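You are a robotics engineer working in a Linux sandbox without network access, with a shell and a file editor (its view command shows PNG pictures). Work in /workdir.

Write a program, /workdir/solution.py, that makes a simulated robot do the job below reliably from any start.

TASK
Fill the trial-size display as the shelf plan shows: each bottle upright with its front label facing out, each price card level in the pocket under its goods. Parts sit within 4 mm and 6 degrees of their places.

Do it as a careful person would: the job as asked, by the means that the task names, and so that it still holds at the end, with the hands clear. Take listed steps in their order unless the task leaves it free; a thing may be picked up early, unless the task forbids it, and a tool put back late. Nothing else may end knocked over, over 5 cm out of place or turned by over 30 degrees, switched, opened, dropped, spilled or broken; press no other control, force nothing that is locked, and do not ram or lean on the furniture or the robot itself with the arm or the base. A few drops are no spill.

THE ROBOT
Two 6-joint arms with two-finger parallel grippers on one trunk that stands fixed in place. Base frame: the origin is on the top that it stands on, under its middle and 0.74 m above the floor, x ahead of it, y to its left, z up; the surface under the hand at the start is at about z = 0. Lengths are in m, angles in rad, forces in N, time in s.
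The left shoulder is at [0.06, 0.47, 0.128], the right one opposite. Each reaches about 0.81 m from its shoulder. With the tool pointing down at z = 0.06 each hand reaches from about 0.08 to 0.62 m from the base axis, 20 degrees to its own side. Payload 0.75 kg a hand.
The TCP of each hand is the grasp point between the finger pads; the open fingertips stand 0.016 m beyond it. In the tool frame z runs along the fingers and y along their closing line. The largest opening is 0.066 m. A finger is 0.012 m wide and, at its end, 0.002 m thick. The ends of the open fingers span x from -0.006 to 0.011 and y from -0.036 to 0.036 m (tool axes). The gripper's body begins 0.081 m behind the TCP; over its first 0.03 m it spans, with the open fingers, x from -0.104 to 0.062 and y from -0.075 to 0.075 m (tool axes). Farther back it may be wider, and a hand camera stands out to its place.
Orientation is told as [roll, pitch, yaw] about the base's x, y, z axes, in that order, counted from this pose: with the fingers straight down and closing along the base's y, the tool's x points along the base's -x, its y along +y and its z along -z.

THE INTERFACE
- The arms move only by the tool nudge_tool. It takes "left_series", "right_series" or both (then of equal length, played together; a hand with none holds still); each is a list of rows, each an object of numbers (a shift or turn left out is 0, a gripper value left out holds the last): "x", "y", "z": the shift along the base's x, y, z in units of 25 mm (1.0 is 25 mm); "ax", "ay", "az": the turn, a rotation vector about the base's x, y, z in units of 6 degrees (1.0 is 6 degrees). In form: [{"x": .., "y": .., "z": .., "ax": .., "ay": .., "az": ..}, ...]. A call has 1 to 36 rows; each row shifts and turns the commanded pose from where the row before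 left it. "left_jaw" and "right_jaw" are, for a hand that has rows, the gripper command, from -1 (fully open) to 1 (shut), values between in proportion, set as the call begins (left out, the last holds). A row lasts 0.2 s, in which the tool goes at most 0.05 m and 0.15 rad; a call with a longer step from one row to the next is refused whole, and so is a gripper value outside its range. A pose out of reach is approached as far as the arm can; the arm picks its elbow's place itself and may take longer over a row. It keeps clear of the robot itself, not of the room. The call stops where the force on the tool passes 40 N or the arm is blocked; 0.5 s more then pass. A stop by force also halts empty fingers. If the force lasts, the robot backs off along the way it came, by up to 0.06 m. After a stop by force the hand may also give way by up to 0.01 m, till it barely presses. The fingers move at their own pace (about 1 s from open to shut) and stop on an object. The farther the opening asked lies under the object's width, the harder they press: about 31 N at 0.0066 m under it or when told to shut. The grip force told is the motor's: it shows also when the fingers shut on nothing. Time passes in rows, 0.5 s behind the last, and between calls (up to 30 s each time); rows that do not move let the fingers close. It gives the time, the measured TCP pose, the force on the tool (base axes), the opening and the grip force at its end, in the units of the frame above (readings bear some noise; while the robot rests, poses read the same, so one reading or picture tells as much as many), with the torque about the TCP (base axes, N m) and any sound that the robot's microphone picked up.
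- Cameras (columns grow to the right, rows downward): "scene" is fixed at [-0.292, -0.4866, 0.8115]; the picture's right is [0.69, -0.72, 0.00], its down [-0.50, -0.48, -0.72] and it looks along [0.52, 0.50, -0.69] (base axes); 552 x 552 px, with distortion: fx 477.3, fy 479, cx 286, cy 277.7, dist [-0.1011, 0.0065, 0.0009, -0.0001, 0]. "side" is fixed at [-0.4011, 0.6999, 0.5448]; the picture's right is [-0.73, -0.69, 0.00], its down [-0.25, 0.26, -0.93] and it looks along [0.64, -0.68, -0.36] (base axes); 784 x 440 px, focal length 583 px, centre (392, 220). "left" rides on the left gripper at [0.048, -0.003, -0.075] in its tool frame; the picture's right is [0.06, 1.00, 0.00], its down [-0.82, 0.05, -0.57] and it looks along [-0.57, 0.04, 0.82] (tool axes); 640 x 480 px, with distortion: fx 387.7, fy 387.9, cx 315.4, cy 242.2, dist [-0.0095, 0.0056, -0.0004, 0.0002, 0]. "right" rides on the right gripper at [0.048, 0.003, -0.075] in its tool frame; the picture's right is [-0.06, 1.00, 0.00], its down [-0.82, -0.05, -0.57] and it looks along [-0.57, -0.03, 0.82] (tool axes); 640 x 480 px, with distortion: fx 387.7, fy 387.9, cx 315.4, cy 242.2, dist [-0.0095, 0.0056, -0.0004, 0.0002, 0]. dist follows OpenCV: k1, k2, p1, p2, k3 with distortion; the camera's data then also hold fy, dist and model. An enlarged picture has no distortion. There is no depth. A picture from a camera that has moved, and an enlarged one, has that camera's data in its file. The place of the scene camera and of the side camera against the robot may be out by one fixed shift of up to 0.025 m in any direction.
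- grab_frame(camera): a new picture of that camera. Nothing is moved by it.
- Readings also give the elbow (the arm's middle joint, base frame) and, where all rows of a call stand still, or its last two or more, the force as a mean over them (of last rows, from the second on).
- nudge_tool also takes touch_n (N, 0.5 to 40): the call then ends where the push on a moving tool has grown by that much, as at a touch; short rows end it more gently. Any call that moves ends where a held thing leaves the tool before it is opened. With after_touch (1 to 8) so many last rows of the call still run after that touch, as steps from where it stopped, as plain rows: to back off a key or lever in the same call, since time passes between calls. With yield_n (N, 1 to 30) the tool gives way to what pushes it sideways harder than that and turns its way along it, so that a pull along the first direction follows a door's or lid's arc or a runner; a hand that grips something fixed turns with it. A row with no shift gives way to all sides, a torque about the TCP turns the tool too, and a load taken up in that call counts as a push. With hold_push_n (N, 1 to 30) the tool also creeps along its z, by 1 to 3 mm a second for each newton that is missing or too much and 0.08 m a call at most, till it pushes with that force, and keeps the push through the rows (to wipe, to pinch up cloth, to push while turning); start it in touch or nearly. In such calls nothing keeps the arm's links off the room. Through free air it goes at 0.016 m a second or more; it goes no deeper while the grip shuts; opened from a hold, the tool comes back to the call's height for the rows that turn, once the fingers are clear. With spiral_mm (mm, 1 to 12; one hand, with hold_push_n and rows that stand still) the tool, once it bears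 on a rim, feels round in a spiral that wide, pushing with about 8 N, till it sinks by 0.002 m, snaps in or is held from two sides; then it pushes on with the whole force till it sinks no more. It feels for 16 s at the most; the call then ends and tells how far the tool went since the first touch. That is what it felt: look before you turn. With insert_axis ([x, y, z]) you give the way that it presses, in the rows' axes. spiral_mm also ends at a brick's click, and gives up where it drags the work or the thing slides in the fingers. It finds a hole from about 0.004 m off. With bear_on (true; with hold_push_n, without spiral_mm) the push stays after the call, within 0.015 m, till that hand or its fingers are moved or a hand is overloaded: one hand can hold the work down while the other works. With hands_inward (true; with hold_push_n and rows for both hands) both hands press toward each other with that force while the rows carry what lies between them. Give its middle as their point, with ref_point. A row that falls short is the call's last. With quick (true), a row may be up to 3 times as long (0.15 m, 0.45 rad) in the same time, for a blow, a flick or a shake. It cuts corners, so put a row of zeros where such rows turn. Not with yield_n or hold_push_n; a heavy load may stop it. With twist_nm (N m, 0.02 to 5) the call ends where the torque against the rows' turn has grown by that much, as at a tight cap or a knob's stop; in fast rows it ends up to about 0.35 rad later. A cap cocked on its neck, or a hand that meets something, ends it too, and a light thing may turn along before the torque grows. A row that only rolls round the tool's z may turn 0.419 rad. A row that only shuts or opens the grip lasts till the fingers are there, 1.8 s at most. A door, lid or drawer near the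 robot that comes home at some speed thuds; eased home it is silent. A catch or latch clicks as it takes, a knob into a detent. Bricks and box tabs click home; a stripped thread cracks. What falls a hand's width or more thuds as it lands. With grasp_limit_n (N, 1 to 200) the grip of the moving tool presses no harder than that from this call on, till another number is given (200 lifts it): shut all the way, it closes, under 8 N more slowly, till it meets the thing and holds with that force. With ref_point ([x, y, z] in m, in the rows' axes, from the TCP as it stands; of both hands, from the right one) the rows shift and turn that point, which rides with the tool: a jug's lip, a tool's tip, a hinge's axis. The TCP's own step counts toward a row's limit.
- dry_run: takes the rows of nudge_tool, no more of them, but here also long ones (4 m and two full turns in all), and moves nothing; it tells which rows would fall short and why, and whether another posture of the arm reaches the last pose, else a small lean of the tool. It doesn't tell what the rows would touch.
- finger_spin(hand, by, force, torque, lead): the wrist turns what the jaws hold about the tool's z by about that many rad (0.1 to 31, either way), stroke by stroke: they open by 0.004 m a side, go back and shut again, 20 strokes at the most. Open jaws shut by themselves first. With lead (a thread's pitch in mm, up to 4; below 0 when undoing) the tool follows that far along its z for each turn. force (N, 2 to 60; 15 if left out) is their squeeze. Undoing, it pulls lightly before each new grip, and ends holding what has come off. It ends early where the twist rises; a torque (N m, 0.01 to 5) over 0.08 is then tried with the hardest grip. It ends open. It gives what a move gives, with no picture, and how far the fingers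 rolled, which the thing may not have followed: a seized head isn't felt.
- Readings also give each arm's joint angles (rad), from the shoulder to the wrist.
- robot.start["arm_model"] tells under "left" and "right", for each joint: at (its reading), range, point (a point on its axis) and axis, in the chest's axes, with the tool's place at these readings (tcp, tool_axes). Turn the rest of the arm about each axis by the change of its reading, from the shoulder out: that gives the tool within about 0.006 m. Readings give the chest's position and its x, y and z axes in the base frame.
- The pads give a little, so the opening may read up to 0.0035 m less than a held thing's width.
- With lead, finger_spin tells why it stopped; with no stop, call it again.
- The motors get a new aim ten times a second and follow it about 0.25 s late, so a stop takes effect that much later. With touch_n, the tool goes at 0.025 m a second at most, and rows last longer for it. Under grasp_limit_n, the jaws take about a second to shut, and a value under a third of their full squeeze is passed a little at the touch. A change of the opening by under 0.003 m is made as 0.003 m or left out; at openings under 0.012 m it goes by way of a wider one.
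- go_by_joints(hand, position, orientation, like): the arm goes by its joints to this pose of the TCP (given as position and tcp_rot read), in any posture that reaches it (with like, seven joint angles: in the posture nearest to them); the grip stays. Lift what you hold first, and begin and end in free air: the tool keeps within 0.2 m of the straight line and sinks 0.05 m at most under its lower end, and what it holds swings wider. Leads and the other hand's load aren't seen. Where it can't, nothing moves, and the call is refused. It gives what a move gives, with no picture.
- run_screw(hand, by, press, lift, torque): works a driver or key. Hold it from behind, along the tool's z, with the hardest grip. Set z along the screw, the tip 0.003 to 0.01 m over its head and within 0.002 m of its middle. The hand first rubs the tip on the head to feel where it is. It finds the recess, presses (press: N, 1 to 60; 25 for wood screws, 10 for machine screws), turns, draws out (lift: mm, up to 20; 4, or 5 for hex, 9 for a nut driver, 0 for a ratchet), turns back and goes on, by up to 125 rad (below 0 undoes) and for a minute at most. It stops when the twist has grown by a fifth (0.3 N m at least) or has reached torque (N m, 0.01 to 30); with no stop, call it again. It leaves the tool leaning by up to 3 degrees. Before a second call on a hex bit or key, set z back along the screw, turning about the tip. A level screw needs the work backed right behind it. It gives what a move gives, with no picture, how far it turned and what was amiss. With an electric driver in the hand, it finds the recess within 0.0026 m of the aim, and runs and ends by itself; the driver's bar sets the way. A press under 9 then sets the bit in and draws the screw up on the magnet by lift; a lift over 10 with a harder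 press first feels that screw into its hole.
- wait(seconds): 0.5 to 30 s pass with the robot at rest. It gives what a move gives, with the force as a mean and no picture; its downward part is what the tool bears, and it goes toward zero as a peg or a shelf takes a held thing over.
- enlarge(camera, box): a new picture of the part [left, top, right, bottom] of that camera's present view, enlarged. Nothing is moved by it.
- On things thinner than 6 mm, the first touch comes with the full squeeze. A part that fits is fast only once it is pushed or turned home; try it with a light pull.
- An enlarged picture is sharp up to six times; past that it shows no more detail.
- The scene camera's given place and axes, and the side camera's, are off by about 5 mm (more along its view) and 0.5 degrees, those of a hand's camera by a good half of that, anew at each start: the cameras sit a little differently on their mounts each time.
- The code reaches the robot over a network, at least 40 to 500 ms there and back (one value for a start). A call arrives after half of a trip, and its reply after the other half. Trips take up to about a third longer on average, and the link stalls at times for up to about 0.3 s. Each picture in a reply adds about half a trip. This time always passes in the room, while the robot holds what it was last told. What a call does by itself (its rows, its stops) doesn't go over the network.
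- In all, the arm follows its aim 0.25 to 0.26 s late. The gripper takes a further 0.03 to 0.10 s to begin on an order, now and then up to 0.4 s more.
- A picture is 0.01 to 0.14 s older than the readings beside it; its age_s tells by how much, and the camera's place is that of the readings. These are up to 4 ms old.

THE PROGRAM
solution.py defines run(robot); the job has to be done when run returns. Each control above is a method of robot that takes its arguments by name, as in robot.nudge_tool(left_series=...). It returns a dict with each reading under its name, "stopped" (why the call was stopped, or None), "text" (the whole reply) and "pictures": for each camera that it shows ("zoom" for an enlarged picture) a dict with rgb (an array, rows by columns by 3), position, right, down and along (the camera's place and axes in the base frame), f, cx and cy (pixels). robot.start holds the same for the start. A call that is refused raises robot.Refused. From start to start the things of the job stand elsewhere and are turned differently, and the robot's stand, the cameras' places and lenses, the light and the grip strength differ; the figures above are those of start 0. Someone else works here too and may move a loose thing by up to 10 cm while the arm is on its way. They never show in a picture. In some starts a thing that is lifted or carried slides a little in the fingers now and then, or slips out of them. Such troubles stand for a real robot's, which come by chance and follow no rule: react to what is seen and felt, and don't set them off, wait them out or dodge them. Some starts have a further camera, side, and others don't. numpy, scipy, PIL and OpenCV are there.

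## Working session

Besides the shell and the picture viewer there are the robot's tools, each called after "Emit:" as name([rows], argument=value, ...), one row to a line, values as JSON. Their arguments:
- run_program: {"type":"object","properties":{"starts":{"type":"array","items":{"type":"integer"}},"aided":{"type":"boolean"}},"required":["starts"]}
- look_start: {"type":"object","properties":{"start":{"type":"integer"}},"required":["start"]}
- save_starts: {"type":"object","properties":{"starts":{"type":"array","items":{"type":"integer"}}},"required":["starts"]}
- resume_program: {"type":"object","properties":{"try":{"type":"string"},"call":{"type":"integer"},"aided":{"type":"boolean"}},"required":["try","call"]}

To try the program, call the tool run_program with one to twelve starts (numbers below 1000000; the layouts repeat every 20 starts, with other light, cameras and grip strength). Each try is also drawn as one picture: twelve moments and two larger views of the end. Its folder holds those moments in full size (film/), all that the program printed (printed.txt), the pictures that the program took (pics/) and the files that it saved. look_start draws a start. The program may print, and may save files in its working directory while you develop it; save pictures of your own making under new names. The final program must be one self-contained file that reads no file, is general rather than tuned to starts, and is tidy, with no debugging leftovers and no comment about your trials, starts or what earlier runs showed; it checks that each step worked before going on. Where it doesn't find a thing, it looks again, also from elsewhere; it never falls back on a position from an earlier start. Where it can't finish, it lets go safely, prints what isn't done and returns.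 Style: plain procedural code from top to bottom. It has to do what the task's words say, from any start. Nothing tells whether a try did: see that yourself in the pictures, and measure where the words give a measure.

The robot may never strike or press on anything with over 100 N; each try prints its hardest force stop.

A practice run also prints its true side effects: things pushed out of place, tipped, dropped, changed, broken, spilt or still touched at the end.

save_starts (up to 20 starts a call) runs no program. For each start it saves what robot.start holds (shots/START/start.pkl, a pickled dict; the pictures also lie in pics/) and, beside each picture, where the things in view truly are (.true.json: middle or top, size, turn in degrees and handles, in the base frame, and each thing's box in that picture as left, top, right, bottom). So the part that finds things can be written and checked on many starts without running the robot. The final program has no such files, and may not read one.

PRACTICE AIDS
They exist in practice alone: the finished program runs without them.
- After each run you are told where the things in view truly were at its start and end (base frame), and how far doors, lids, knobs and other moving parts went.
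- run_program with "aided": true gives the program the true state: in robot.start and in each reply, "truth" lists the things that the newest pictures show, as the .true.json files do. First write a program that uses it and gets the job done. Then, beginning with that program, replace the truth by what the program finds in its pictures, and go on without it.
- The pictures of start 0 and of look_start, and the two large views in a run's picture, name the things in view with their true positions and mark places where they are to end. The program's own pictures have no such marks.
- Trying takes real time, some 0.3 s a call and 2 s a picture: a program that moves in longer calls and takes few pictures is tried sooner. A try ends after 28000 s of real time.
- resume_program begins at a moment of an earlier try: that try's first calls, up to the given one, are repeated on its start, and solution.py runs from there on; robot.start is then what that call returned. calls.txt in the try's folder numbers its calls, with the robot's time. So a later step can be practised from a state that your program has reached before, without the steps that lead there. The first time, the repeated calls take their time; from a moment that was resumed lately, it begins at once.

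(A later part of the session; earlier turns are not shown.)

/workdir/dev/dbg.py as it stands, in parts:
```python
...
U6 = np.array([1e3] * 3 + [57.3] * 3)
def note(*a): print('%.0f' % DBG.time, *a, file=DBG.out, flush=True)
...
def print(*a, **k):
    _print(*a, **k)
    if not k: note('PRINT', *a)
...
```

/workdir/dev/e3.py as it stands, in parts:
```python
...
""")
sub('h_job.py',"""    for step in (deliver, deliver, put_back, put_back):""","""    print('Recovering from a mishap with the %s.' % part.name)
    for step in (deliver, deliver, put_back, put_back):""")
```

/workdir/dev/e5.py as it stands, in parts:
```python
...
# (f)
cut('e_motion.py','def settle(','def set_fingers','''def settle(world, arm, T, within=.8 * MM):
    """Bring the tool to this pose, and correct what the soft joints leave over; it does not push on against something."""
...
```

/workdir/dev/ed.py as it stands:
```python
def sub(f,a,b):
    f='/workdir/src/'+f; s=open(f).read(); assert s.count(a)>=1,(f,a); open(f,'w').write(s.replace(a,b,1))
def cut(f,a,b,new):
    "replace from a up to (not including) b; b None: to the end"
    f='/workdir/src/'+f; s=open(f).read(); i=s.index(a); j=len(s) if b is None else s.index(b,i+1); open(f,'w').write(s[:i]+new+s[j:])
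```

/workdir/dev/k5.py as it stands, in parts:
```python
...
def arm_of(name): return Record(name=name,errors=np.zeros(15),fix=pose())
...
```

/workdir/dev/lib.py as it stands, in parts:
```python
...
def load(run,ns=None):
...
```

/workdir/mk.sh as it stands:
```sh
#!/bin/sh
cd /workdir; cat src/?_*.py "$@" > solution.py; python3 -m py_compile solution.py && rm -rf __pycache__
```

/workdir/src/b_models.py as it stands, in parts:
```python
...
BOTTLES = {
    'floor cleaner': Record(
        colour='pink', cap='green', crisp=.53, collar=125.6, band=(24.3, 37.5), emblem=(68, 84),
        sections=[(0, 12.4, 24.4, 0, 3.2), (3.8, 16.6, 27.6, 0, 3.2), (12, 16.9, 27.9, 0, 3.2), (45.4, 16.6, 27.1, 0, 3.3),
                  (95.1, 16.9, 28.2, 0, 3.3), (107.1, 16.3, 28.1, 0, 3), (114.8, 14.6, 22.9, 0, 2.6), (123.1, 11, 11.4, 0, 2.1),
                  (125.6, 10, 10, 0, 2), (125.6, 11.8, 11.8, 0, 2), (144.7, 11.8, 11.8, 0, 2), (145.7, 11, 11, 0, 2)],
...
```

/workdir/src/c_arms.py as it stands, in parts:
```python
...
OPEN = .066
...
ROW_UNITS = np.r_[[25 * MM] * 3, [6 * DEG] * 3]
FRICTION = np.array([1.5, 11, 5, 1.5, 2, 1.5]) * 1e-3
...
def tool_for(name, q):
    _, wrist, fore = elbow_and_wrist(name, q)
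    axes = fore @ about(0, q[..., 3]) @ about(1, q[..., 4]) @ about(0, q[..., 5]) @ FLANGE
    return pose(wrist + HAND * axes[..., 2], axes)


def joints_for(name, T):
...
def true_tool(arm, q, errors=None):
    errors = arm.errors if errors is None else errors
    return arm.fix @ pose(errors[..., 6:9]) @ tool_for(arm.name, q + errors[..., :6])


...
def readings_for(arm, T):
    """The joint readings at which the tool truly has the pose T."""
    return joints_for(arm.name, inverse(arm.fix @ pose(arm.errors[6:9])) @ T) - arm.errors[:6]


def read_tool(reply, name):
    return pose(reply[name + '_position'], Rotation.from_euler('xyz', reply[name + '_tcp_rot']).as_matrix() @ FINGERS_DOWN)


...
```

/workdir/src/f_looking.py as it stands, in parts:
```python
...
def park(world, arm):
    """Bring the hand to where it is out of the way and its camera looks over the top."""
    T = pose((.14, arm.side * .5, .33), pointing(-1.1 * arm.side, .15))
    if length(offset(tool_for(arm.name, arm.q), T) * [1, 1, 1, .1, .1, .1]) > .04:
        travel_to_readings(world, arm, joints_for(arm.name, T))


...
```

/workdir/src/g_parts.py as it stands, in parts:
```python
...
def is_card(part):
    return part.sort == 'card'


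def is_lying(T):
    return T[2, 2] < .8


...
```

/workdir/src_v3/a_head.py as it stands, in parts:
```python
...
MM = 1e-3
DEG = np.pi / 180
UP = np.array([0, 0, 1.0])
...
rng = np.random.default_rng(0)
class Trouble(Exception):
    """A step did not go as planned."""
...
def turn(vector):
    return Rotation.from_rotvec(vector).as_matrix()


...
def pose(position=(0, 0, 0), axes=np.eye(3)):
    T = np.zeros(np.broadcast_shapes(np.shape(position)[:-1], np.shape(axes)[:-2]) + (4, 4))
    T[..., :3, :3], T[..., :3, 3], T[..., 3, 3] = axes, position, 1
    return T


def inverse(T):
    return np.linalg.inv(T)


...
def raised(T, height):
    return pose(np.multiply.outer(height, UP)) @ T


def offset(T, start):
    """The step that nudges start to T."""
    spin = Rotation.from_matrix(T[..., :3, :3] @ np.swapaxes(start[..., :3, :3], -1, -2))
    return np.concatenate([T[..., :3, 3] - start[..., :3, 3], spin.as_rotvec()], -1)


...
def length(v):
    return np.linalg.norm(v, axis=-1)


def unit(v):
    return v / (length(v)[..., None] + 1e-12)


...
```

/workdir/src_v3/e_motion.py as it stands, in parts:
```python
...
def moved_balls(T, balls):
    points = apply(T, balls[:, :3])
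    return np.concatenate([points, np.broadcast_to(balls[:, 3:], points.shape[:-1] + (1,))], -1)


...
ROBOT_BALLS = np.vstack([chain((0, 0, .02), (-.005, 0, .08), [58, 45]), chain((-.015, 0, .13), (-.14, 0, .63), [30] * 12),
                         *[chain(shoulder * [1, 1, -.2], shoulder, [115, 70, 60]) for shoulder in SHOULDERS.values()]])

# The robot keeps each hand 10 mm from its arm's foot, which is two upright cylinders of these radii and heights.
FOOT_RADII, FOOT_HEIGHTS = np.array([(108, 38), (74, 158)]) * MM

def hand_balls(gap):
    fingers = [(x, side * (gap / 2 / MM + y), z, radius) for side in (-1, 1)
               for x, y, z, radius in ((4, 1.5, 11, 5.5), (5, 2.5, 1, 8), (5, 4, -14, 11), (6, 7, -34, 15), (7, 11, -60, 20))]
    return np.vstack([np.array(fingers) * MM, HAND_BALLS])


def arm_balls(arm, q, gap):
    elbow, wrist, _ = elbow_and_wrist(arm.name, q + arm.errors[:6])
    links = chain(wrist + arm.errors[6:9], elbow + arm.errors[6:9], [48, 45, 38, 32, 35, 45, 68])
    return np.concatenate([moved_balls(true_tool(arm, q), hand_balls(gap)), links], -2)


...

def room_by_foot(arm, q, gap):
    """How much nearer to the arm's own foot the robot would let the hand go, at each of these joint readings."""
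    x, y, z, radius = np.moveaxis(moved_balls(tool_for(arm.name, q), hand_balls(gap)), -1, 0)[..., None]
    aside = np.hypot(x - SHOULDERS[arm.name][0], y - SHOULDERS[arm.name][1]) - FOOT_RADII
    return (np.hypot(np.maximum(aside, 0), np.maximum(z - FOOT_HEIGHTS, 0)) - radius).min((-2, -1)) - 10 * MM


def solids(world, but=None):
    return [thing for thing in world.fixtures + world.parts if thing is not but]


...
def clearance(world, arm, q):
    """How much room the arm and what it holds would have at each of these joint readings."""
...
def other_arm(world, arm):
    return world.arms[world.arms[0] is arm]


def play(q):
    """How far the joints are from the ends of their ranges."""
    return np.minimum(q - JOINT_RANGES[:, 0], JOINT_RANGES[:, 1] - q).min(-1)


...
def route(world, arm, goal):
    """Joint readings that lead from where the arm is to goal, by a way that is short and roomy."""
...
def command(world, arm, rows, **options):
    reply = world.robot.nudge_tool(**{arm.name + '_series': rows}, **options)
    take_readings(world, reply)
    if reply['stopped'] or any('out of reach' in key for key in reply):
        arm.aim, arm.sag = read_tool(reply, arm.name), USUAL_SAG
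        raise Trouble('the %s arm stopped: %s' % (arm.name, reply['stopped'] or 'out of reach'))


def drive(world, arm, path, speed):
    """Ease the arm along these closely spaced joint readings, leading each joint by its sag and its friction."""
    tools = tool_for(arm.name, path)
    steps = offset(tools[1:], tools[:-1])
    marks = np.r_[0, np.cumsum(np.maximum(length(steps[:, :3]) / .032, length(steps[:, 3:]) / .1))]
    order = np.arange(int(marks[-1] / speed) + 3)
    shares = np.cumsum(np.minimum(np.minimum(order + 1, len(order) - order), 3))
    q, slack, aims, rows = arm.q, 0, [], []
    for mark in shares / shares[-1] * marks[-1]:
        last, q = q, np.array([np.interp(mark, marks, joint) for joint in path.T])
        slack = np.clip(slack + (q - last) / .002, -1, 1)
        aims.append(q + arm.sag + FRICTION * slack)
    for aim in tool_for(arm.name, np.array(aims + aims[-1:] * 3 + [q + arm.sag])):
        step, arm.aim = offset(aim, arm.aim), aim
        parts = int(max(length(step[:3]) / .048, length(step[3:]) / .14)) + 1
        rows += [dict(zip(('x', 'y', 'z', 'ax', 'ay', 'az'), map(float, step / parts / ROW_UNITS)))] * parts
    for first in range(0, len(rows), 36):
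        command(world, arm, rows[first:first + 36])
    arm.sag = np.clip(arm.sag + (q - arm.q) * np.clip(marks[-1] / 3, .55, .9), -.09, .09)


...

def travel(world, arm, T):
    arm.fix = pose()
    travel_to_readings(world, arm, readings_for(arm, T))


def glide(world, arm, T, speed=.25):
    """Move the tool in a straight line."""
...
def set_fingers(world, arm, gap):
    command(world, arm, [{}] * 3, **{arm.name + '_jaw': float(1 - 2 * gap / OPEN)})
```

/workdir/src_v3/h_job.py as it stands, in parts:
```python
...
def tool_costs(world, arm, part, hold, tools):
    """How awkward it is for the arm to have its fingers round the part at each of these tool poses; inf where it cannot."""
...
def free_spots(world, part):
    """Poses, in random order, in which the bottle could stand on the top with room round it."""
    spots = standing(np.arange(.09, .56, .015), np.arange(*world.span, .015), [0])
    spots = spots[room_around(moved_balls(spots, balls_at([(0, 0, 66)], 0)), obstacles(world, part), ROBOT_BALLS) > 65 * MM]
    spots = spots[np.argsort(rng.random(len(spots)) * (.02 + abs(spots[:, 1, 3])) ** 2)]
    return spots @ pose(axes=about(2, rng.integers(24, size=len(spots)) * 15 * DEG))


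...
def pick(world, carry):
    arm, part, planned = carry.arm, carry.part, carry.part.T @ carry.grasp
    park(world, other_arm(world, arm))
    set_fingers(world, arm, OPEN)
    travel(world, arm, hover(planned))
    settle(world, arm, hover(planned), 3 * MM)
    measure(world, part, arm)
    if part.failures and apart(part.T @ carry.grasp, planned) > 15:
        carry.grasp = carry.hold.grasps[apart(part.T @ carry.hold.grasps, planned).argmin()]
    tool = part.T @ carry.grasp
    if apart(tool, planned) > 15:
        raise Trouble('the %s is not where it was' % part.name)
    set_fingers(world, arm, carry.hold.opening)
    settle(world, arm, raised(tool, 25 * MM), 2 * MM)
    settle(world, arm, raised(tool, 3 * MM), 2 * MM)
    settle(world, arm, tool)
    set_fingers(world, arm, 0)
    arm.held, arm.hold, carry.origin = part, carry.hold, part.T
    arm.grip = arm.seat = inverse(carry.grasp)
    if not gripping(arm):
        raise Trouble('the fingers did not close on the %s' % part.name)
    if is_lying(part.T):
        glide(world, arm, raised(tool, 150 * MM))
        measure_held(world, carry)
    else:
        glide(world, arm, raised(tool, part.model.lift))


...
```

```bash
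cd /workdir/dev && cat > k7.py <<'EOF'
import io,contextlib
with contextlib.redirect_stdout(io.StringIO()): from k5 import *
from scipy.optimize import minimize
def hb(n,j,T): return moved_balls(T,hand_balls(OPEN if j<0 else 0))
def room(B,C):
    x,y,z,r=np.moveaxis(B,-1,0)[...,None]*1e3; cx,R,H=np.array(C).T
    return (np.hypot(np.maximum(np.hypot(x-cx,y)-R,0),np.maximum(z-H,0))-r).min(-2)-10
bad=[(n,j,T0,T1) for n,j,T0,T1,s,_ in E if T1 is not None]
B0=np.array([hb(n,j,T0) for n,j,T0,T1 in bad]); B1=np.array([hb(n,j,T1) for n,j,T0,T1 in bad])
OK=np.array([hb(n,j,T0) for n,j,T0,T1,s,_ in E if T1 is None])
# which arm ball is nearest the post in the ball model
near=[]
for n,j,T0,T1 in bad:
    B=arm_balls(arm_of(n),joints_for(n,T1),OPEN if j<0 else 0); d=length(B[:,None,:3]-ROBOT_BALLS[:,:3])-B[:,None,3]-ROBOT_BALLS[:,3]; near.append(np.unravel_index(d.argmin(),d.shape))
near=np.array(near); hand=near[:,0]<26
for C in ([(0,50,40),(-5,32,120)],[(0,48,40),(-5,28,120),(-25,25,220)],[(0,48,40),(-3,30,100),(-20,22,180),(-42,22,270),(-65,22,360)],[(0,48,40),(-3,30,100),(-22,24,200),(-48,24,300)]):
    r=room(B1,C).min(-1); w=room(B1,C).argmin(-1); print(C)
    for k in range(6):
        m=hand&(near[:,1]==k); print('  ball',k,m.sum(),np.percentile(r[m],[0,5,25,50,75,95,100]))
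    print('  ok rows',np.percentile(np.r_[room(OK,C).min(-1),room(B0,C).min(-1)],[0,5,25]))
S=pickle.load(open('/workdir/runs/038_start251/state.pkl','rb')); print(room(moved_balls(read_tool(S,'left'),hand_balls(.035)),C))
EOF
python3 k7.py
```

```text
[(0, 50, 40), (-5, 32, 120)]
  ball 0 232 [-30.   -17.2  -12.67 -10.35  -7.71  -4.31  -0.53]
  ball 1 308 [-35.49 -30.   -22.57 -16.81 -11.96  -5.62   0.82]
  ball 2 129 [-30.   -26.59 -20.16 -15.6   -9.02  -1.1   12.81]
  ball 3 79 [-20.79 -14.18  -5.08   5.48  17.92  33.49  39.29]
  ball 4 51 [-13.39  -7.22  21.09  43.52  65.19  80.5   99.4 ]
  ball 5 33 [ 17.04  24.2   43.86  56.34  82.16 127.47 129.05]
  ok rows [-35.86 -19.1   -6.77]
[(0, 48, 40), (-5, 28, 120), (-25, 25, 220)]
  ball 0 232 [-26.39 -15.4  -10.7   -8.37  -5.87  -2.45   0.62]
  ball 1 308 [-31.85 -28.93 -19.25 -13.56  -8.33  -1.77   4.82]
  ball 2 129 [-32.4  -29.17 -21.98 -17.42 -13.98  -7.1   -2.87]
  ball 3 79 [-33.18 -30.   -23.57 -21.38 -18.01 -14.57  -7.67]
  ball 4 51 [-37.36 -31.1  -26.52 -20.11 -15.26  -7.18  -0.6 ]
  ball 5 33 [-27.29 -14.02  -7.99  -1.09  11.25  28.63  29.05]
  ok rows [-32.85 -19.84  -9.35]
[(0, 48, 40), (-3, 30, 100), (-20, 22, 180), (-42, 22, 270), (-65, 22, 360)]
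  ball 0 232 [-30.   -15.5  -10.7   -8.33  -5.81  -2.51   0.62]
  ball 1 308 [-30.   -24.76 -16.15 -10.82  -7.15  -2.99   4.57]
  ball 2 129 [-44.   -28.07 -19.49 -14.82 -10.46  -5.22   6.44]
  ball 3 79 [-39.37 -28.92 -21.84 -19.34 -16.59 -12.8   -8.85]
  ball 4 51 [-32.28 -26.4  -20.71 -16.61 -14.47  -9.69  -5.01]
  ball 5 33 [-32.87 -30.47 -25.54 -21.5  -18.17 -15.48 -10.86]
  ok rows [-38.79 -19.54  -8.9 ]
[(0, 48, 40), (-3, 30, 100), (-22, 24, 200), (-48, 24, 300)]
  ball 0 232 [-29.67 -15.72 -10.7   -8.35  -5.84  -2.51   0.62]
  ball 1 308 [-30.   -24.76 -16.21 -11.2   -7.16  -2.99   4.57]
  ball 2 129 [-44.   -29.65 -20.87 -15.5  -11.21  -6.34   6.44]
  ball 3 79 [-37.77 -30.   -24.27 -21.92 -19.04 -14.28  -9.4 ]
  ball 4 51 [-30.   -29.19 -21.97 -18.   -15.82 -11.89 -10.6 ]
  ball 5 33 [-33.61 -30.11 -28.01 -22.05 -20.17 -17.45 -16.23]
  ok rows [-40.36 -20.79  -9.58]
[-2.21 14.36  7.49 -0.03]
```

```bash
cd /workdir/dev && cat > e1.py <<'EOF'
from ed import *
cut('e_motion.py',"# The robot keeps each hand 10 mm","\n\ndef hand_balls",'''# The robot keeps the left hand 10 mm from these upright cylinders round its trunk and the arm's foot: x, y, radius and height.
# For the right hand they are mirrored.
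BARRED = np.array([(0, 0, 50, 40), (-3, 0, 29, 100), (-20, 0, 18, 180), (-42, 0, 14, 270), (60, 470, 108, 38), (60, 470, 74, 158)]) * MM
''')
cut('e_motion.py',"def room_by_foot","def solids",'''def room_by_robot(arm, q, gap):
    """How much nearer to itself the robot, which goes by its readings, would let the hand go at each of these."""
    x, y, z, radius = np.moveaxis(moved_balls(tool_for(arm.name, q), hand_balls(gap)), -1, 0)[..., None]
    aside = np.hypot(x - BARRED[:, 0], arm.side * y - BARRED[:, 1]) - BARRED[:, 2]
    return (np.hypot(np.maximum(aside, 0), np.maximum(z - BARRED[:, 3], 0)) - radius).min((-2, -1)) - 10 * MM


''')
import re
for f in ('e_motion.py','h_job.py'):
    p='/workdir/src/'+f; s=open(p).read(); open(p,'w').write(s.replace('room_by_foot','room_by_robot'))
cut('e_motion.py',"def drive(","def travel(",'''def send(world, arm, aims):
    """Command the arm to these joint readings, one after the other."""
    rows = []
    for aim in tool_for(arm.name, np.array(aims)):
        step, arm.aim = offset(aim, arm.aim), aim
        parts = int(max(length(step[:3]) / .048, length(step[3:]) / .14)) + 1
        rows += [dict(zip(('x', 'y', 'z', 'ax', 'ay', 'az'), map(float, step / parts / ROW_UNITS)))] * parts
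    for first in range(0, len(rows), 36):
        command(world, arm, rows[first:first + 36])


def drive(world, arm, path, speed):
    """Ease the arm along these closely spaced joint readings, leading each joint by its sag and its friction."""
    tools = tool_for(arm.name, path)
    steps = offset(tools[1:], tools[:-1])
    marks = np.r_[0, np.cumsum(np.maximum(length(steps[:, :3]) / .032, length(steps[:, 3:]) / .1))]
    order = np.arange(int(marks[-1] / speed) + 3)
    shares = np.cumsum(np.minimum(np.minimum(order + 1, len(order) - order), 3))
    q, slack, aims = arm.q, 0, []
    for mark in shares / shares[-1] * marks[-1]:
        last, q = q, np.array([np.interp(mark, marks, joint) for joint in path.T])
        slack = np.clip(slack + (q - last) / .002, -1, 1)
        aims.append(q + arm.sag + FRICTION * slack)
    send(world, arm, aims + aims[-1:] * 3 + [q + arm.sag])
    arm.sag = np.clip(arm.sag + (q - arm.q) * np.clip(marks[-1] / 3, .55, .9), -.09, .09)


def back_off(world, arm):
    """Take the hand from the edge of the barred space, in one step toward where there is most room."""
    q = readings_for(arm, pose(20 * MM * unit(rng.normal(size=(300, 3)))) @ true_tool(arm, arm.q))
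    send(world, arm, [q[np.argmax(clearance(world, arm, q) - (play(q) < 0))] + arm.sag] * 3)


def travel_to_readings(world, arm, goal):
    arm.fix = pose()
    if room_by_robot(arm, arm.q, arm.gap) < MM:
        back_off(world, arm)
    for q in route(world, arm, goal):
        path = np.linspace(arm.q, q, 40)
        drive(world, arm, path, np.clip(clearance(world, arm, path).min() / .035, .3, .7 if arm.held else .9))


''')
sub('h_job.py','''    park(world, other_arm(world, arm))
    set_fingers(world, arm, 0)
''','''    park(world, other_arm(world, arm))
    park(world, arm)
    set_fingers(world, arm, 0)
''')
EOF
python3 e1.py && cd .. && diff -r src src_v3 | head -120; ./mk.sh dev/dbg.py; sed -n 80,140p dev/dbg.py | cut -c1-200; cat dev/fault.py
```

```text
diff -r src/e_motion.py src_v3/e_motion.py
21,23c21,22
< # The robot keeps the left hand 10 mm from these upright cylinders round its trunk and the arm's foot: x, y, radius and height.
< # For the right hand they are mirrored.
< BARRED = np.array([(0, 0, 50, 40), (-3, 0, 29, 100), (-20, 0, 18, 180), (-42, 0, 14, 270), (60, 470, 108, 38), (60, 470, 74, 158)]) * MM
---
> # The robot keeps each hand 10 mm from its arm's foot, which is two upright cylinders of these radii and heights.
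> FOOT_RADII, FOOT_HEIGHTS = np.array([(108, 38), (74, 158)]) * MM
64,65c63,64
< def room_by_robot(arm, q, gap):
<     """How much nearer to itself the robot, which goes by its readings, would let the hand go at each of these."""
---
> def room_by_foot(arm, q, gap):
>     """How much nearer to the arm's own foot the robot would let the hand go, at each of these joint readings."""
67,68c66,67
<     aside = np.hypot(x - BARRED[:, 0], arm.side * y - BARRED[:, 1]) - BARRED[:, 2]
<     return (np.hypot(np.maximum(aside, 0), np.maximum(z - BARRED[:, 3], 0)) - radius).min((-2, -1)) - 10 * MM
---
>     aside = np.hypot(x - SHOULDERS[arm.name][0], y - SHOULDERS[arm.name][1]) - FOOT_RADII
>     return (np.hypot(np.maximum(aside, 0), np.maximum(z - FOOT_HEIGHTS, 0)) - radius).min((-2, -1)) - 10 * MM
85c84
<     return np.minimum(room, room_by_robot(arm, q, arm.gap))
---
>     return np.minimum(room, room_by_foot(arm, q, arm.gap))
187,197d185
< def send(world, arm, aims):
<     """Command the arm to these joint readings, one after the other."""
<     rows = []
<     for aim in tool_for(arm.name, np.array(aims)):
<         step, arm.aim = offset(aim, arm.aim), aim
<         parts = int(max(length(step[:3]) / .048, length(step[3:]) / .14)) + 1
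<         rows += [dict(zip(('x', 'y', 'z', 'ax', 'ay', 'az'), map(float, step / parts / ROW_UNITS)))] * parts
<     for first in range(0, len(rows), 36):
<         command(world, arm, rows[first:first + 36])
< 
< 
205c193
<     q, slack, aims = arm.q, 0, []
---
>     q, slack, aims, rows = arm.q, 0, [], []
210c198,203
<     send(world, arm, aims + aims[-1:] * 3 + [q + arm.sag])
---
>     for aim in tool_for(arm.name, np.array(aims + aims[-1:] * 3 + [q + arm.sag])):
>         step, arm.aim = offset(aim, arm.aim), aim
>         parts = int(max(length(step[:3]) / .048, length(step[3:]) / .14)) + 1
>         rows += [dict(zip(('x', 'y', 'z', 'ax', 'ay', 'az'), map(float, step / parts / ROW_UNITS)))] * parts
>     for first in range(0, len(rows), 36):
>         command(world, arm, rows[first:first + 36])
214,219d206
< def back_off(world, arm):
<     """Take the hand from the edge of the barred space, in one step toward where there is most room."""
<     q = readings_for(arm, pose(20 * MM * unit(rng.normal(size=(300, 3)))) @ true_tool(arm, arm.q))
<     send(world, arm, [q[np.argmax(clearance(world, arm, q) - (play(q) < 0))] + arm.sag] * 3)
< 
< 
222,223d208
<     if room_by_robot(arm, arm.q, arm.gap) < MM:
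<         back_off(world, arm)
diff -r src/h_job.py src_v3/h_job.py
26c26
<         room = np.min([room, room_by_robot(arm, q[possible], hold.opening), room_by_robot(arm, hovering[possible], OPEN)], 0)
---
>         room = np.min([room, room_by_foot(arm, q[possible], hold.opening), room_by_foot(arm, hovering[possible], OPEN)], 0)
125c125
<         allowed = (play(q) > .05) & (room_by_robot(arm, q, 0) > 8 * MM)
---
>         allowed = (play(q) > .05) & (room_by_foot(arm, q, 0) > 8 * MM)
365d364
<     park(world, arm)
    if not hasattr(f, 'T'): return 'nothing'
    s = 'im%d-%d score %.2f q %.2f col %.2f front %.1f at %s %.0f tilt %.0f' % (views[0].n, views[-1].n, f.score, quality(f), colour_score(f, f.views, box_set(solids(world, part))), f.front, f.T[:3, 3
    if not hasattr(DBG, 'y0'):
        ys = [t['centre'][1] - dy for d in LOG[:12] for t in d['truth'] for k, dy in (('disinfectant price', .138), ('bathroom cleaner price', .046), ('floor cleaner price', -.046), ('toilet cleaner p
        if ys: DBG.y0 = np.median(ys)
    ts = [t for v in views for t in v.truth if getattr(part, 'kind', 'trial') in t['name'] and part.sort in t['name']]
    if ts and hasattr(DBG, 'y0'):
        F = world.display.T @ pose((-.3534, -DBG.y0, -.001)); mid = (inverse(F) @ f.T @ pose(part.model.middle[0]))
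        t = min(ts, key=lambda t: length(mid[:3, 3] - t['centre']))
        s += ' | err %s yaw %.0f truetilt %d' % ((mid[:3, 3] - t['centre']) * 1e3, (heading(mid) / DEG - t['yaw'] - 90 + 180) % 360 - 180, t['tilt'])
    return s
_survey = survey
def survey(world):
    vs = _survey(world); note('survey', [(v.name, bool(v.sure)) for v in vs], world.display.T[:2, 3] * 1e3, '%.1f' % (heading(world.display.T) / DEG), [a.errors[:9] * 1e3 for a in world.arms]); return
def final(world):
    ts = {(t['name'], tuple(t['centre'])): t for n in world.cameras for t in take(world, n).truth if 'trial' in t['name']}.values()
    for p in world.places:
        t = min([t for t in ts if p.kind in t['name'] and p.sort in t['name']], key=lambda t: abs(t['centre'][0] - (.2808, .3973, .3293)[p.row]), default=None)
        y = (inverse(world.display.T) @ p.T)[1, 3]
        note('FINAL', p.kind, p.row, 'tries', p.tries, 'miss %.2f' % (miss(p.part, p) if p.part else 99), t and (np.array(t['centre'])[:2] - [(.2808, .3973, .3293)[p.row], y + DBG.y0]) * 1e3, t and (t
def attempt(step, *a):
    try: step(*a)
    except Exception as e:
        print('%s: %s' % (step.__name__, str(e)[:110]))
        if not isinstance(e, Trouble): traceback.print_exc(file=sys.stdout)
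        return False
    return True
_check = check
def check(world, parts, views, tolerance):
    DBG.cs = []; _check(world, parts, views, tolerance); note('  watch', ' '.join(DBG.cs))
_inspect = inspect
def inspect(world):
    note('INSPECT'); DBG.all = True
    try: _inspect(world)
    finally: DBG.all = False
_find_again = find_again
def find_again(world, part, views):
    note('  AGAIN', part.name); a, DBG.all = getattr(DBG, 'all', 0), False
    try: _find_again(world, part, views)
    finally: DBG.all = a
_run = run
def run(robot):
    try: _run(Spy(robot))
    except Exception: traceback.print_exc(file=sys.stdout)
    try: final(DBG.world)
    except Exception: traceback.print_exc(file=sys.stdout)
    flush(0); pickle.dump(LOG, open('log.pkl', 'wb')); print('mem', __import__('resource').getrusage(0).ru_maxrss // 1024, 'cpu %.0f' % (time.process_time() - DBG.t0), 'pics', DBG.n, 'calls', DBG.call


# ======== fault injection
FR = np.random.default_rng(int(time.time() * 1e3) % 100000 + __import__('os').getpid())
FAULT = Record(topple=list(FR.permutation(list(BOTTLES))[:3]), moves=0)
_pick = pick
def pick(world, carry):
    _pick(world, carry)
    part, arm = carry.part, carry.arm
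    if not is_card(part) and part.kind in FAULT.topple and not is_lying(carry.origin) and carry.origin[2, 3] < .02:
        foot = part.T[:3, 3]; tool = true_tool(arm, arm.q); best = None
        for az in FR.permutation(24) * 15 * DEG:
            d = np.array([np.cos(az), np.sin(az), 0])
            room = room_around(np.c_[(foot * [1, 1, 0] + .045 * UP) + np.outer([.05, .09, .13], d), [0] * 3][None], obstacles(world, part), ROBOT_BALLS)[0]
            top = tool[:3, 3]
            T = pose(top - .012 * UP, turn(np.cross(UP, d) * 24 * DEG) @ tool[:3, :3])
            q = readings_for(arm, T)
            if room > .04 and play(q) > .05 and clearance(world, arm, q[None])[0] > .004: best = T; break
        if best is not None:
            FAULT.topple.remove(part.kind); note('FAULT topple', part.name, az / DEG)
            glide(world, arm, best); arm.held = None; set_fingers(world, arm, OPEN); world.robot.wait(seconds=2); arm.held = part
            raise Trouble('toppled')
```

Emit:
resume_program(try="036_start251", call=1081, aided=true)

```text
start 251: the program ran to its end; ended at 1913 s after 0 calls; force stops 0; side effects: none; picture: runs/039_start251/film.png
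truly, at the start (base frame, m): trial floor cleaner bottle middle [0.202, -0.206, 0.073], turned 10.0 degrees; trial floor cleaner bottle middle [0.373, 0.388, 0.073], turned 95.0 degrees; trial floor cleaner price card middle [0.202, 0.034, 0.031], turned -90.0 degrees; trial disinfectant bottle middle [0.252, 0.302, 0.066], turned 174.0 degrees; trial disinfectant bottle middle [0.485, -0.206, 0.066], turned 176.0 degrees; trial disinfectant price card middle [0.202, 0.218, 0.031], turned -90.0 degrees; trial toilet cleaner bottle middle [0.373, -0.21, 0.075], turned -104.0 degrees; trial toilet cleaner bottle middle [0.308, 0.388, 0.075], turned -74.0 degrees; trial toilet cleaner price card middle [0.202, -0.058, 0.031], turned -90.0 degrees; trial bathroom cleaner bottle middle [0.294, -0.218, 0.073], turned 85.0 degrees; trial bathroom cleaner bottle middle [0.499, 0.389, 0.073], turned -121.0 degrees; trial bathroom cleaner price card middle [0.202, 0.126, 0.031], turned -90.0 degrees; shelf plan middle [0.565, 0.08, 0.133], turned -90.0 degrees; lavender tester bottle middle [0.3, -0.355, 0.046], turned -78.0 degrees; sandal tester bottle middle [0.22, -0.355, 0.046], turned -82.0 degrees; lime tester bottle middle [0.38, -0.355, 0.046], turned -110.0 degrees
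truly, at the end (base frame, m): trial floor cleaner bottle middle [0.034, 0.073, 0.028], turned 169.0 degrees; trial floor cleaner bottle middle [0.397, 0.215, 0.145], turned -90.0 degrees; trial floor cleaner price card middle [0.281, 0.215, 0.038], turned -90.0 degrees; trial disinfectant bottle middle [0.398, 0.124, 0.138], turned -90.0 degrees; trial disinfectant bottle middle [0.329, 0.127, 0.108], turned -90.0 degrees; trial disinfectant price card middle [0.28, 0.125, 0.038], turned -90.0 degrees; trial toilet cleaner bottle middle [0.331, 0.036, 0.117], turned -91.0 degrees; trial toilet cleaner bottle middle [0.398, 0.035, 0.147], turned -91.0 degrees; trial toilet cleaner price card middle [0.281, 0.035, 0.038], turned -90.0 degrees; trial bathroom cleaner bottle middle [0.397, -0.054, 0.145], turned -90.0 degrees; trial bathroom cleaner bottle middle [0.329, -0.055, 0.115], turned -90.0 degrees; trial bathroom cleaner price card middle [0.281, -0.055, 0.038], turned -90.0 degrees; tester card middle [0.201, -0.61, 0.033], turned -90.0 degrees; green spray cap middle [0.235, -0.43, 0.013], turned -90.0 degrees; sandal tester bottle middle [0.22, -0.355, 0.046], turned -82.0 degrees; orange spray cap middle [0.295, -0.43, 0.013], turned -90.0 degrees
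Traceback (most recent call last):
  File "solution.py", line 2099, in run
    try: _run(Spy(robot))
         ~~~~^^^^^^^^^^^^
  File "solution.py", line 1963, in run
    world = Record(robot=robot, arms=[make_arm(start, name) for name in SHOULDERS], parts=[], places=[],
                                      ~~~~~~~~^^^^^^^^^^^^^
  File "solution.py", line 425, in make_arm
    mount=inverse(T) @ make_view(start['pictures'][name]).T, errors=np.zeros(len(LIKELY_ERRORS)), fix=pose(), sightings=[])
                                 ~~~~~~~~~~~~~~~~~^^^^^^
KeyError: 'left'
Traceback (most recent call last):
  File "solution.py", line 2101, in run
    try: final(DBG.world)
               ^^^^^^^^^
AttributeError: 'types.SimpleNamespace' object has no attribute 'world'
mem 85 cpu 0 pics 0 calls 0 time 1913.1
```

```bash
cd /workdir && cat > dev/res.py <<'EOF'


# ======== resume shim
_run_res = run
class Resumed:
    def __init__(s, robot):
        s.robot = robot; s.start = dict(robot.start); pics = {}
        for n in ('scene', 'right', 'left', 'side'):
            try: pics[n] = robot.grab_frame(camera=n)['pictures'][n]
            except Exception as e: print(n, e)
        s.start['pictures'] = pics
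    def __getattr__(s, name): return getattr(s.robot, name)
def run(robot): _run_res(Resumed(robot))
_back_off = back_off
def back_off(world, arm):
    T = tool_for(arm.name, arm.q); r = room_by_robot(arm, arm.q, arm.gap); _back_off(world, arm)
    note('BACKOFF', arm.name, r * 1e3, room_by_robot(arm, arm.q, arm.gap) * 1e3, offset(tool_for(arm.name, arm.q), T) * U6)
EOF
./mk.sh dev/dbg.py dev/res.py
```

```text
(no output)
```

Emit:
resume_program(try="036_start251", call=1081, aided=true)

```text
start 251: the program ran to its end; ended at 2010 s after 34 calls; force stops 0; side effects: none; picture: runs/040_start251/film.png
truly, at the start (base frame, m): trial floor cleaner bottle middle [0.202, -0.206, 0.073], turned 10.0 degrees; trial floor cleaner bottle middle [0.373, 0.388, 0.073], turned 95.0 degrees; trial floor cleaner price card middle [0.202, 0.034, 0.031], turned -90.0 degrees; trial disinfectant bottle middle [0.252, 0.302, 0.066], turned 174.0 degrees; trial disinfectant bottle middle [0.485, -0.206, 0.066], turned 176.0 degrees; trial disinfectant price card middle [0.202, 0.218, 0.031], turned -90.0 degrees; trial toilet cleaner bottle middle [0.373, -0.21, 0.075], turned -104.0 degrees; trial toilet cleaner bottle middle [0.308, 0.388, 0.075], turned -74.0 degrees; trial toilet cleaner price card middle [0.202, -0.058, 0.031], turned -90.0 degrees; trial bathroom cleaner bottle middle [0.294, -0.218, 0.073], turned 85.0 degrees; trial bathroom cleaner bottle middle [0.499, 0.389, 0.073], turned -121.0 degrees; trial bathroom cleaner price card middle [0.202, 0.126, 0.031], turned -90.0 degrees; shelf plan middle [0.565, 0.08, 0.133], turned -90.0 degrees; lavender tester bottle middle [0.3, -0.355, 0.046], turned -78.0 degrees; sandal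 tester bottle middle [0.22, -0.355, 0.046], turned -82.0 degrees; lime tester bottle middle [0.38, -0.355, 0.046], turned -110.0 degrees
truly, at the end (base frame, m): trial floor cleaner bottle middle [0.034, 0.082, 0.028], turned 158.0 degrees; trial floor cleaner bottle middle [0.397, 0.215, 0.145], turned -90.0 degrees; trial floor cleaner price card middle [0.281, 0.215, 0.038], turned -90.0 degrees; trial disinfectant bottle middle [0.398, 0.124, 0.138], turned -90.0 degrees; trial disinfectant bottle middle [0.329, 0.127, 0.108], turned -90.0 degrees; trial disinfectant price card middle [0.28, 0.125, 0.038], turned -90.0 degrees; trial toilet cleaner bottle middle [0.331, 0.036, 0.117], turned -91.0 degrees; trial toilet cleaner bottle middle [0.398, 0.035, 0.147], turned -91.0 degrees; trial toilet cleaner price card middle [0.281, 0.035, 0.038], turned -90.0 degrees; trial bathroom cleaner bottle middle [0.397, -0.054, 0.145], turned -90.0 degrees; trial bathroom cleaner bottle middle [0.329, -0.055, 0.115], turned -90.0 degrees; trial bathroom cleaner price card middle [0.281, -0.055, 0.038], turned -90.0 degrees; tester card middle [0.201, -0.61, 0.033], turned -90.0 degrees; green spray cap middle [0.235, -0.43, 0.013], turned -90.0 degrees; sandal tester bottle middle [0.22, -0.355, 0.046], turned -82.0 degrees; orange spray cap middle [0.295, -0.43, 0.013], turned -90.0 degrees
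prepare: the display is not to be found
Not done: nothing was put into the display.
mem 301 cpu 57 pics 12 calls 30 time 2009.4
```

```bash
cd /workdir && cut -c1-250 runs/040_start251/log.txt | head; grep -n "^def search_camera" -A32 src/d_vision.py
```

```text
1913 STOP call 0 None [('left_contact_force', [-1.2, -0.6, 3.0]), ('left_gripper_force', 0.1), ('left hand out of reach, approached as far as the arm can', "row 1 (row 1: the arm would meet the robot's body; short by 0.014 m and 0.035 rad)"), ('right
1915 BACKOFF left -4.211344099405918 15.688381386286283 [-9.8 17.1 -8.8  1.2 -0.5 -0.2]
1995 PRINT prepare: the display is not to be found
1995 PRINT Not done: nothing was put into the display.
2009 PRINT mem 301 cpu 57 pics 12 calls 30 time 2009.4
294:def search_camera(view, display, others):
295-    """Find the camera's pose against the display when it is only roughly known; gives the fit's quality."""
296-    told, steps = view.T, np.arange(-.072, .073, .008)
297-    seeds = display.T @ standing(steps, steps, np.arange(-8, 9, 2) * DEG, np.arange(-.03, .031, .015))
298-    best = Record(score=-1)
299-    for found, _ in search(edge_judge(display, view), seeds, 6, .015, spread(5, 7, 2, 1.5)):
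300-        view.T = guess = display.T @ inverse(found) @ told
301-        fit([display], [view], [(view, guess, spread(25, 25, 3, 3))], [3, 2, 1.3, .8], others)
302-        score = display.support[0, 1] / (display.support[0, 0] + 200)
303-        if score > best.score:
304-            best = Record(score=score, T=view.T, covariance=view.covariance)
305-    view.T, view.covariance = best.T, best.covariance
306-    return best.score
307-
308-
```

```bash
cd /workdir && cat > dev/fault2.py <<'EOF'


# ======== fault injection: topple bottles by the post
FR = np.random.default_rng(int(time.time() * 1e3) % 100000 + __import__('os').getpid())
FAULT = Record(topple=list(FR.permutation(list(BOTTLES))[:2]))
_pick = pick
def pick(world, carry):
    _pick(world, carry)
    part, arm = carry.part, carry.arm
    if not is_card(part) and part.kind in FAULT.topple and not is_lying(carry.origin) and carry.origin[2, 3] < .02:
        spots = free_spots(world, part); spots = spots[length(spots[:, :2, 3]) < .17]
        spots = spots[np.isfinite(tool_costs(world, arm, part, carry.hold, spots @ inverse(arm.grip)))] if len(spots) else spots
        for spot in spots[FR.permutation(len(spots))[:30]]:
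            tool = raised(spot, .028) @ inverse(arm.grip)
            for az in FR.permutation(np.arange(100, 261, 10)) * DEG:
                d = np.array([np.cos(az), np.sin(az), 0])
                T = pose(tool[:3, 3] - .012 * UP, turn(np.cross(UP, d) * 24 * DEG) @ tool[:3, :3]); q = readings_for(arm, T)
                if play(q) > .05 and clearance(world, arm, q[None])[0] > .004:
                    FAULT.topple.remove(part.kind); note('FAULT topple', part.name, spot[:2, 3] * 1e3, az / DEG)
                    travel(world, arm, tool); glide(world, arm, T); arm.held = None; set_fingers(world, arm, OPEN); world.robot.wait(seconds=2); arm.held = part
                    raise Trouble('toppled')
_back_off = back_off
def back_off(world, arm):
    T = tool_for(arm.name, arm.q); r = room_by_robot(arm, arm.q, arm.gap); _back_off(world, arm)
    note('BACKOFF', arm.name, r * 1e3, room_by_robot(arm, arm.q, arm.gap) * 1e3, offset(tool_for(arm.name, arm.q), T) * U6)
EOF
./mk.sh dev/dbg.py dev/fault2.py
```

```text
(no output)
```

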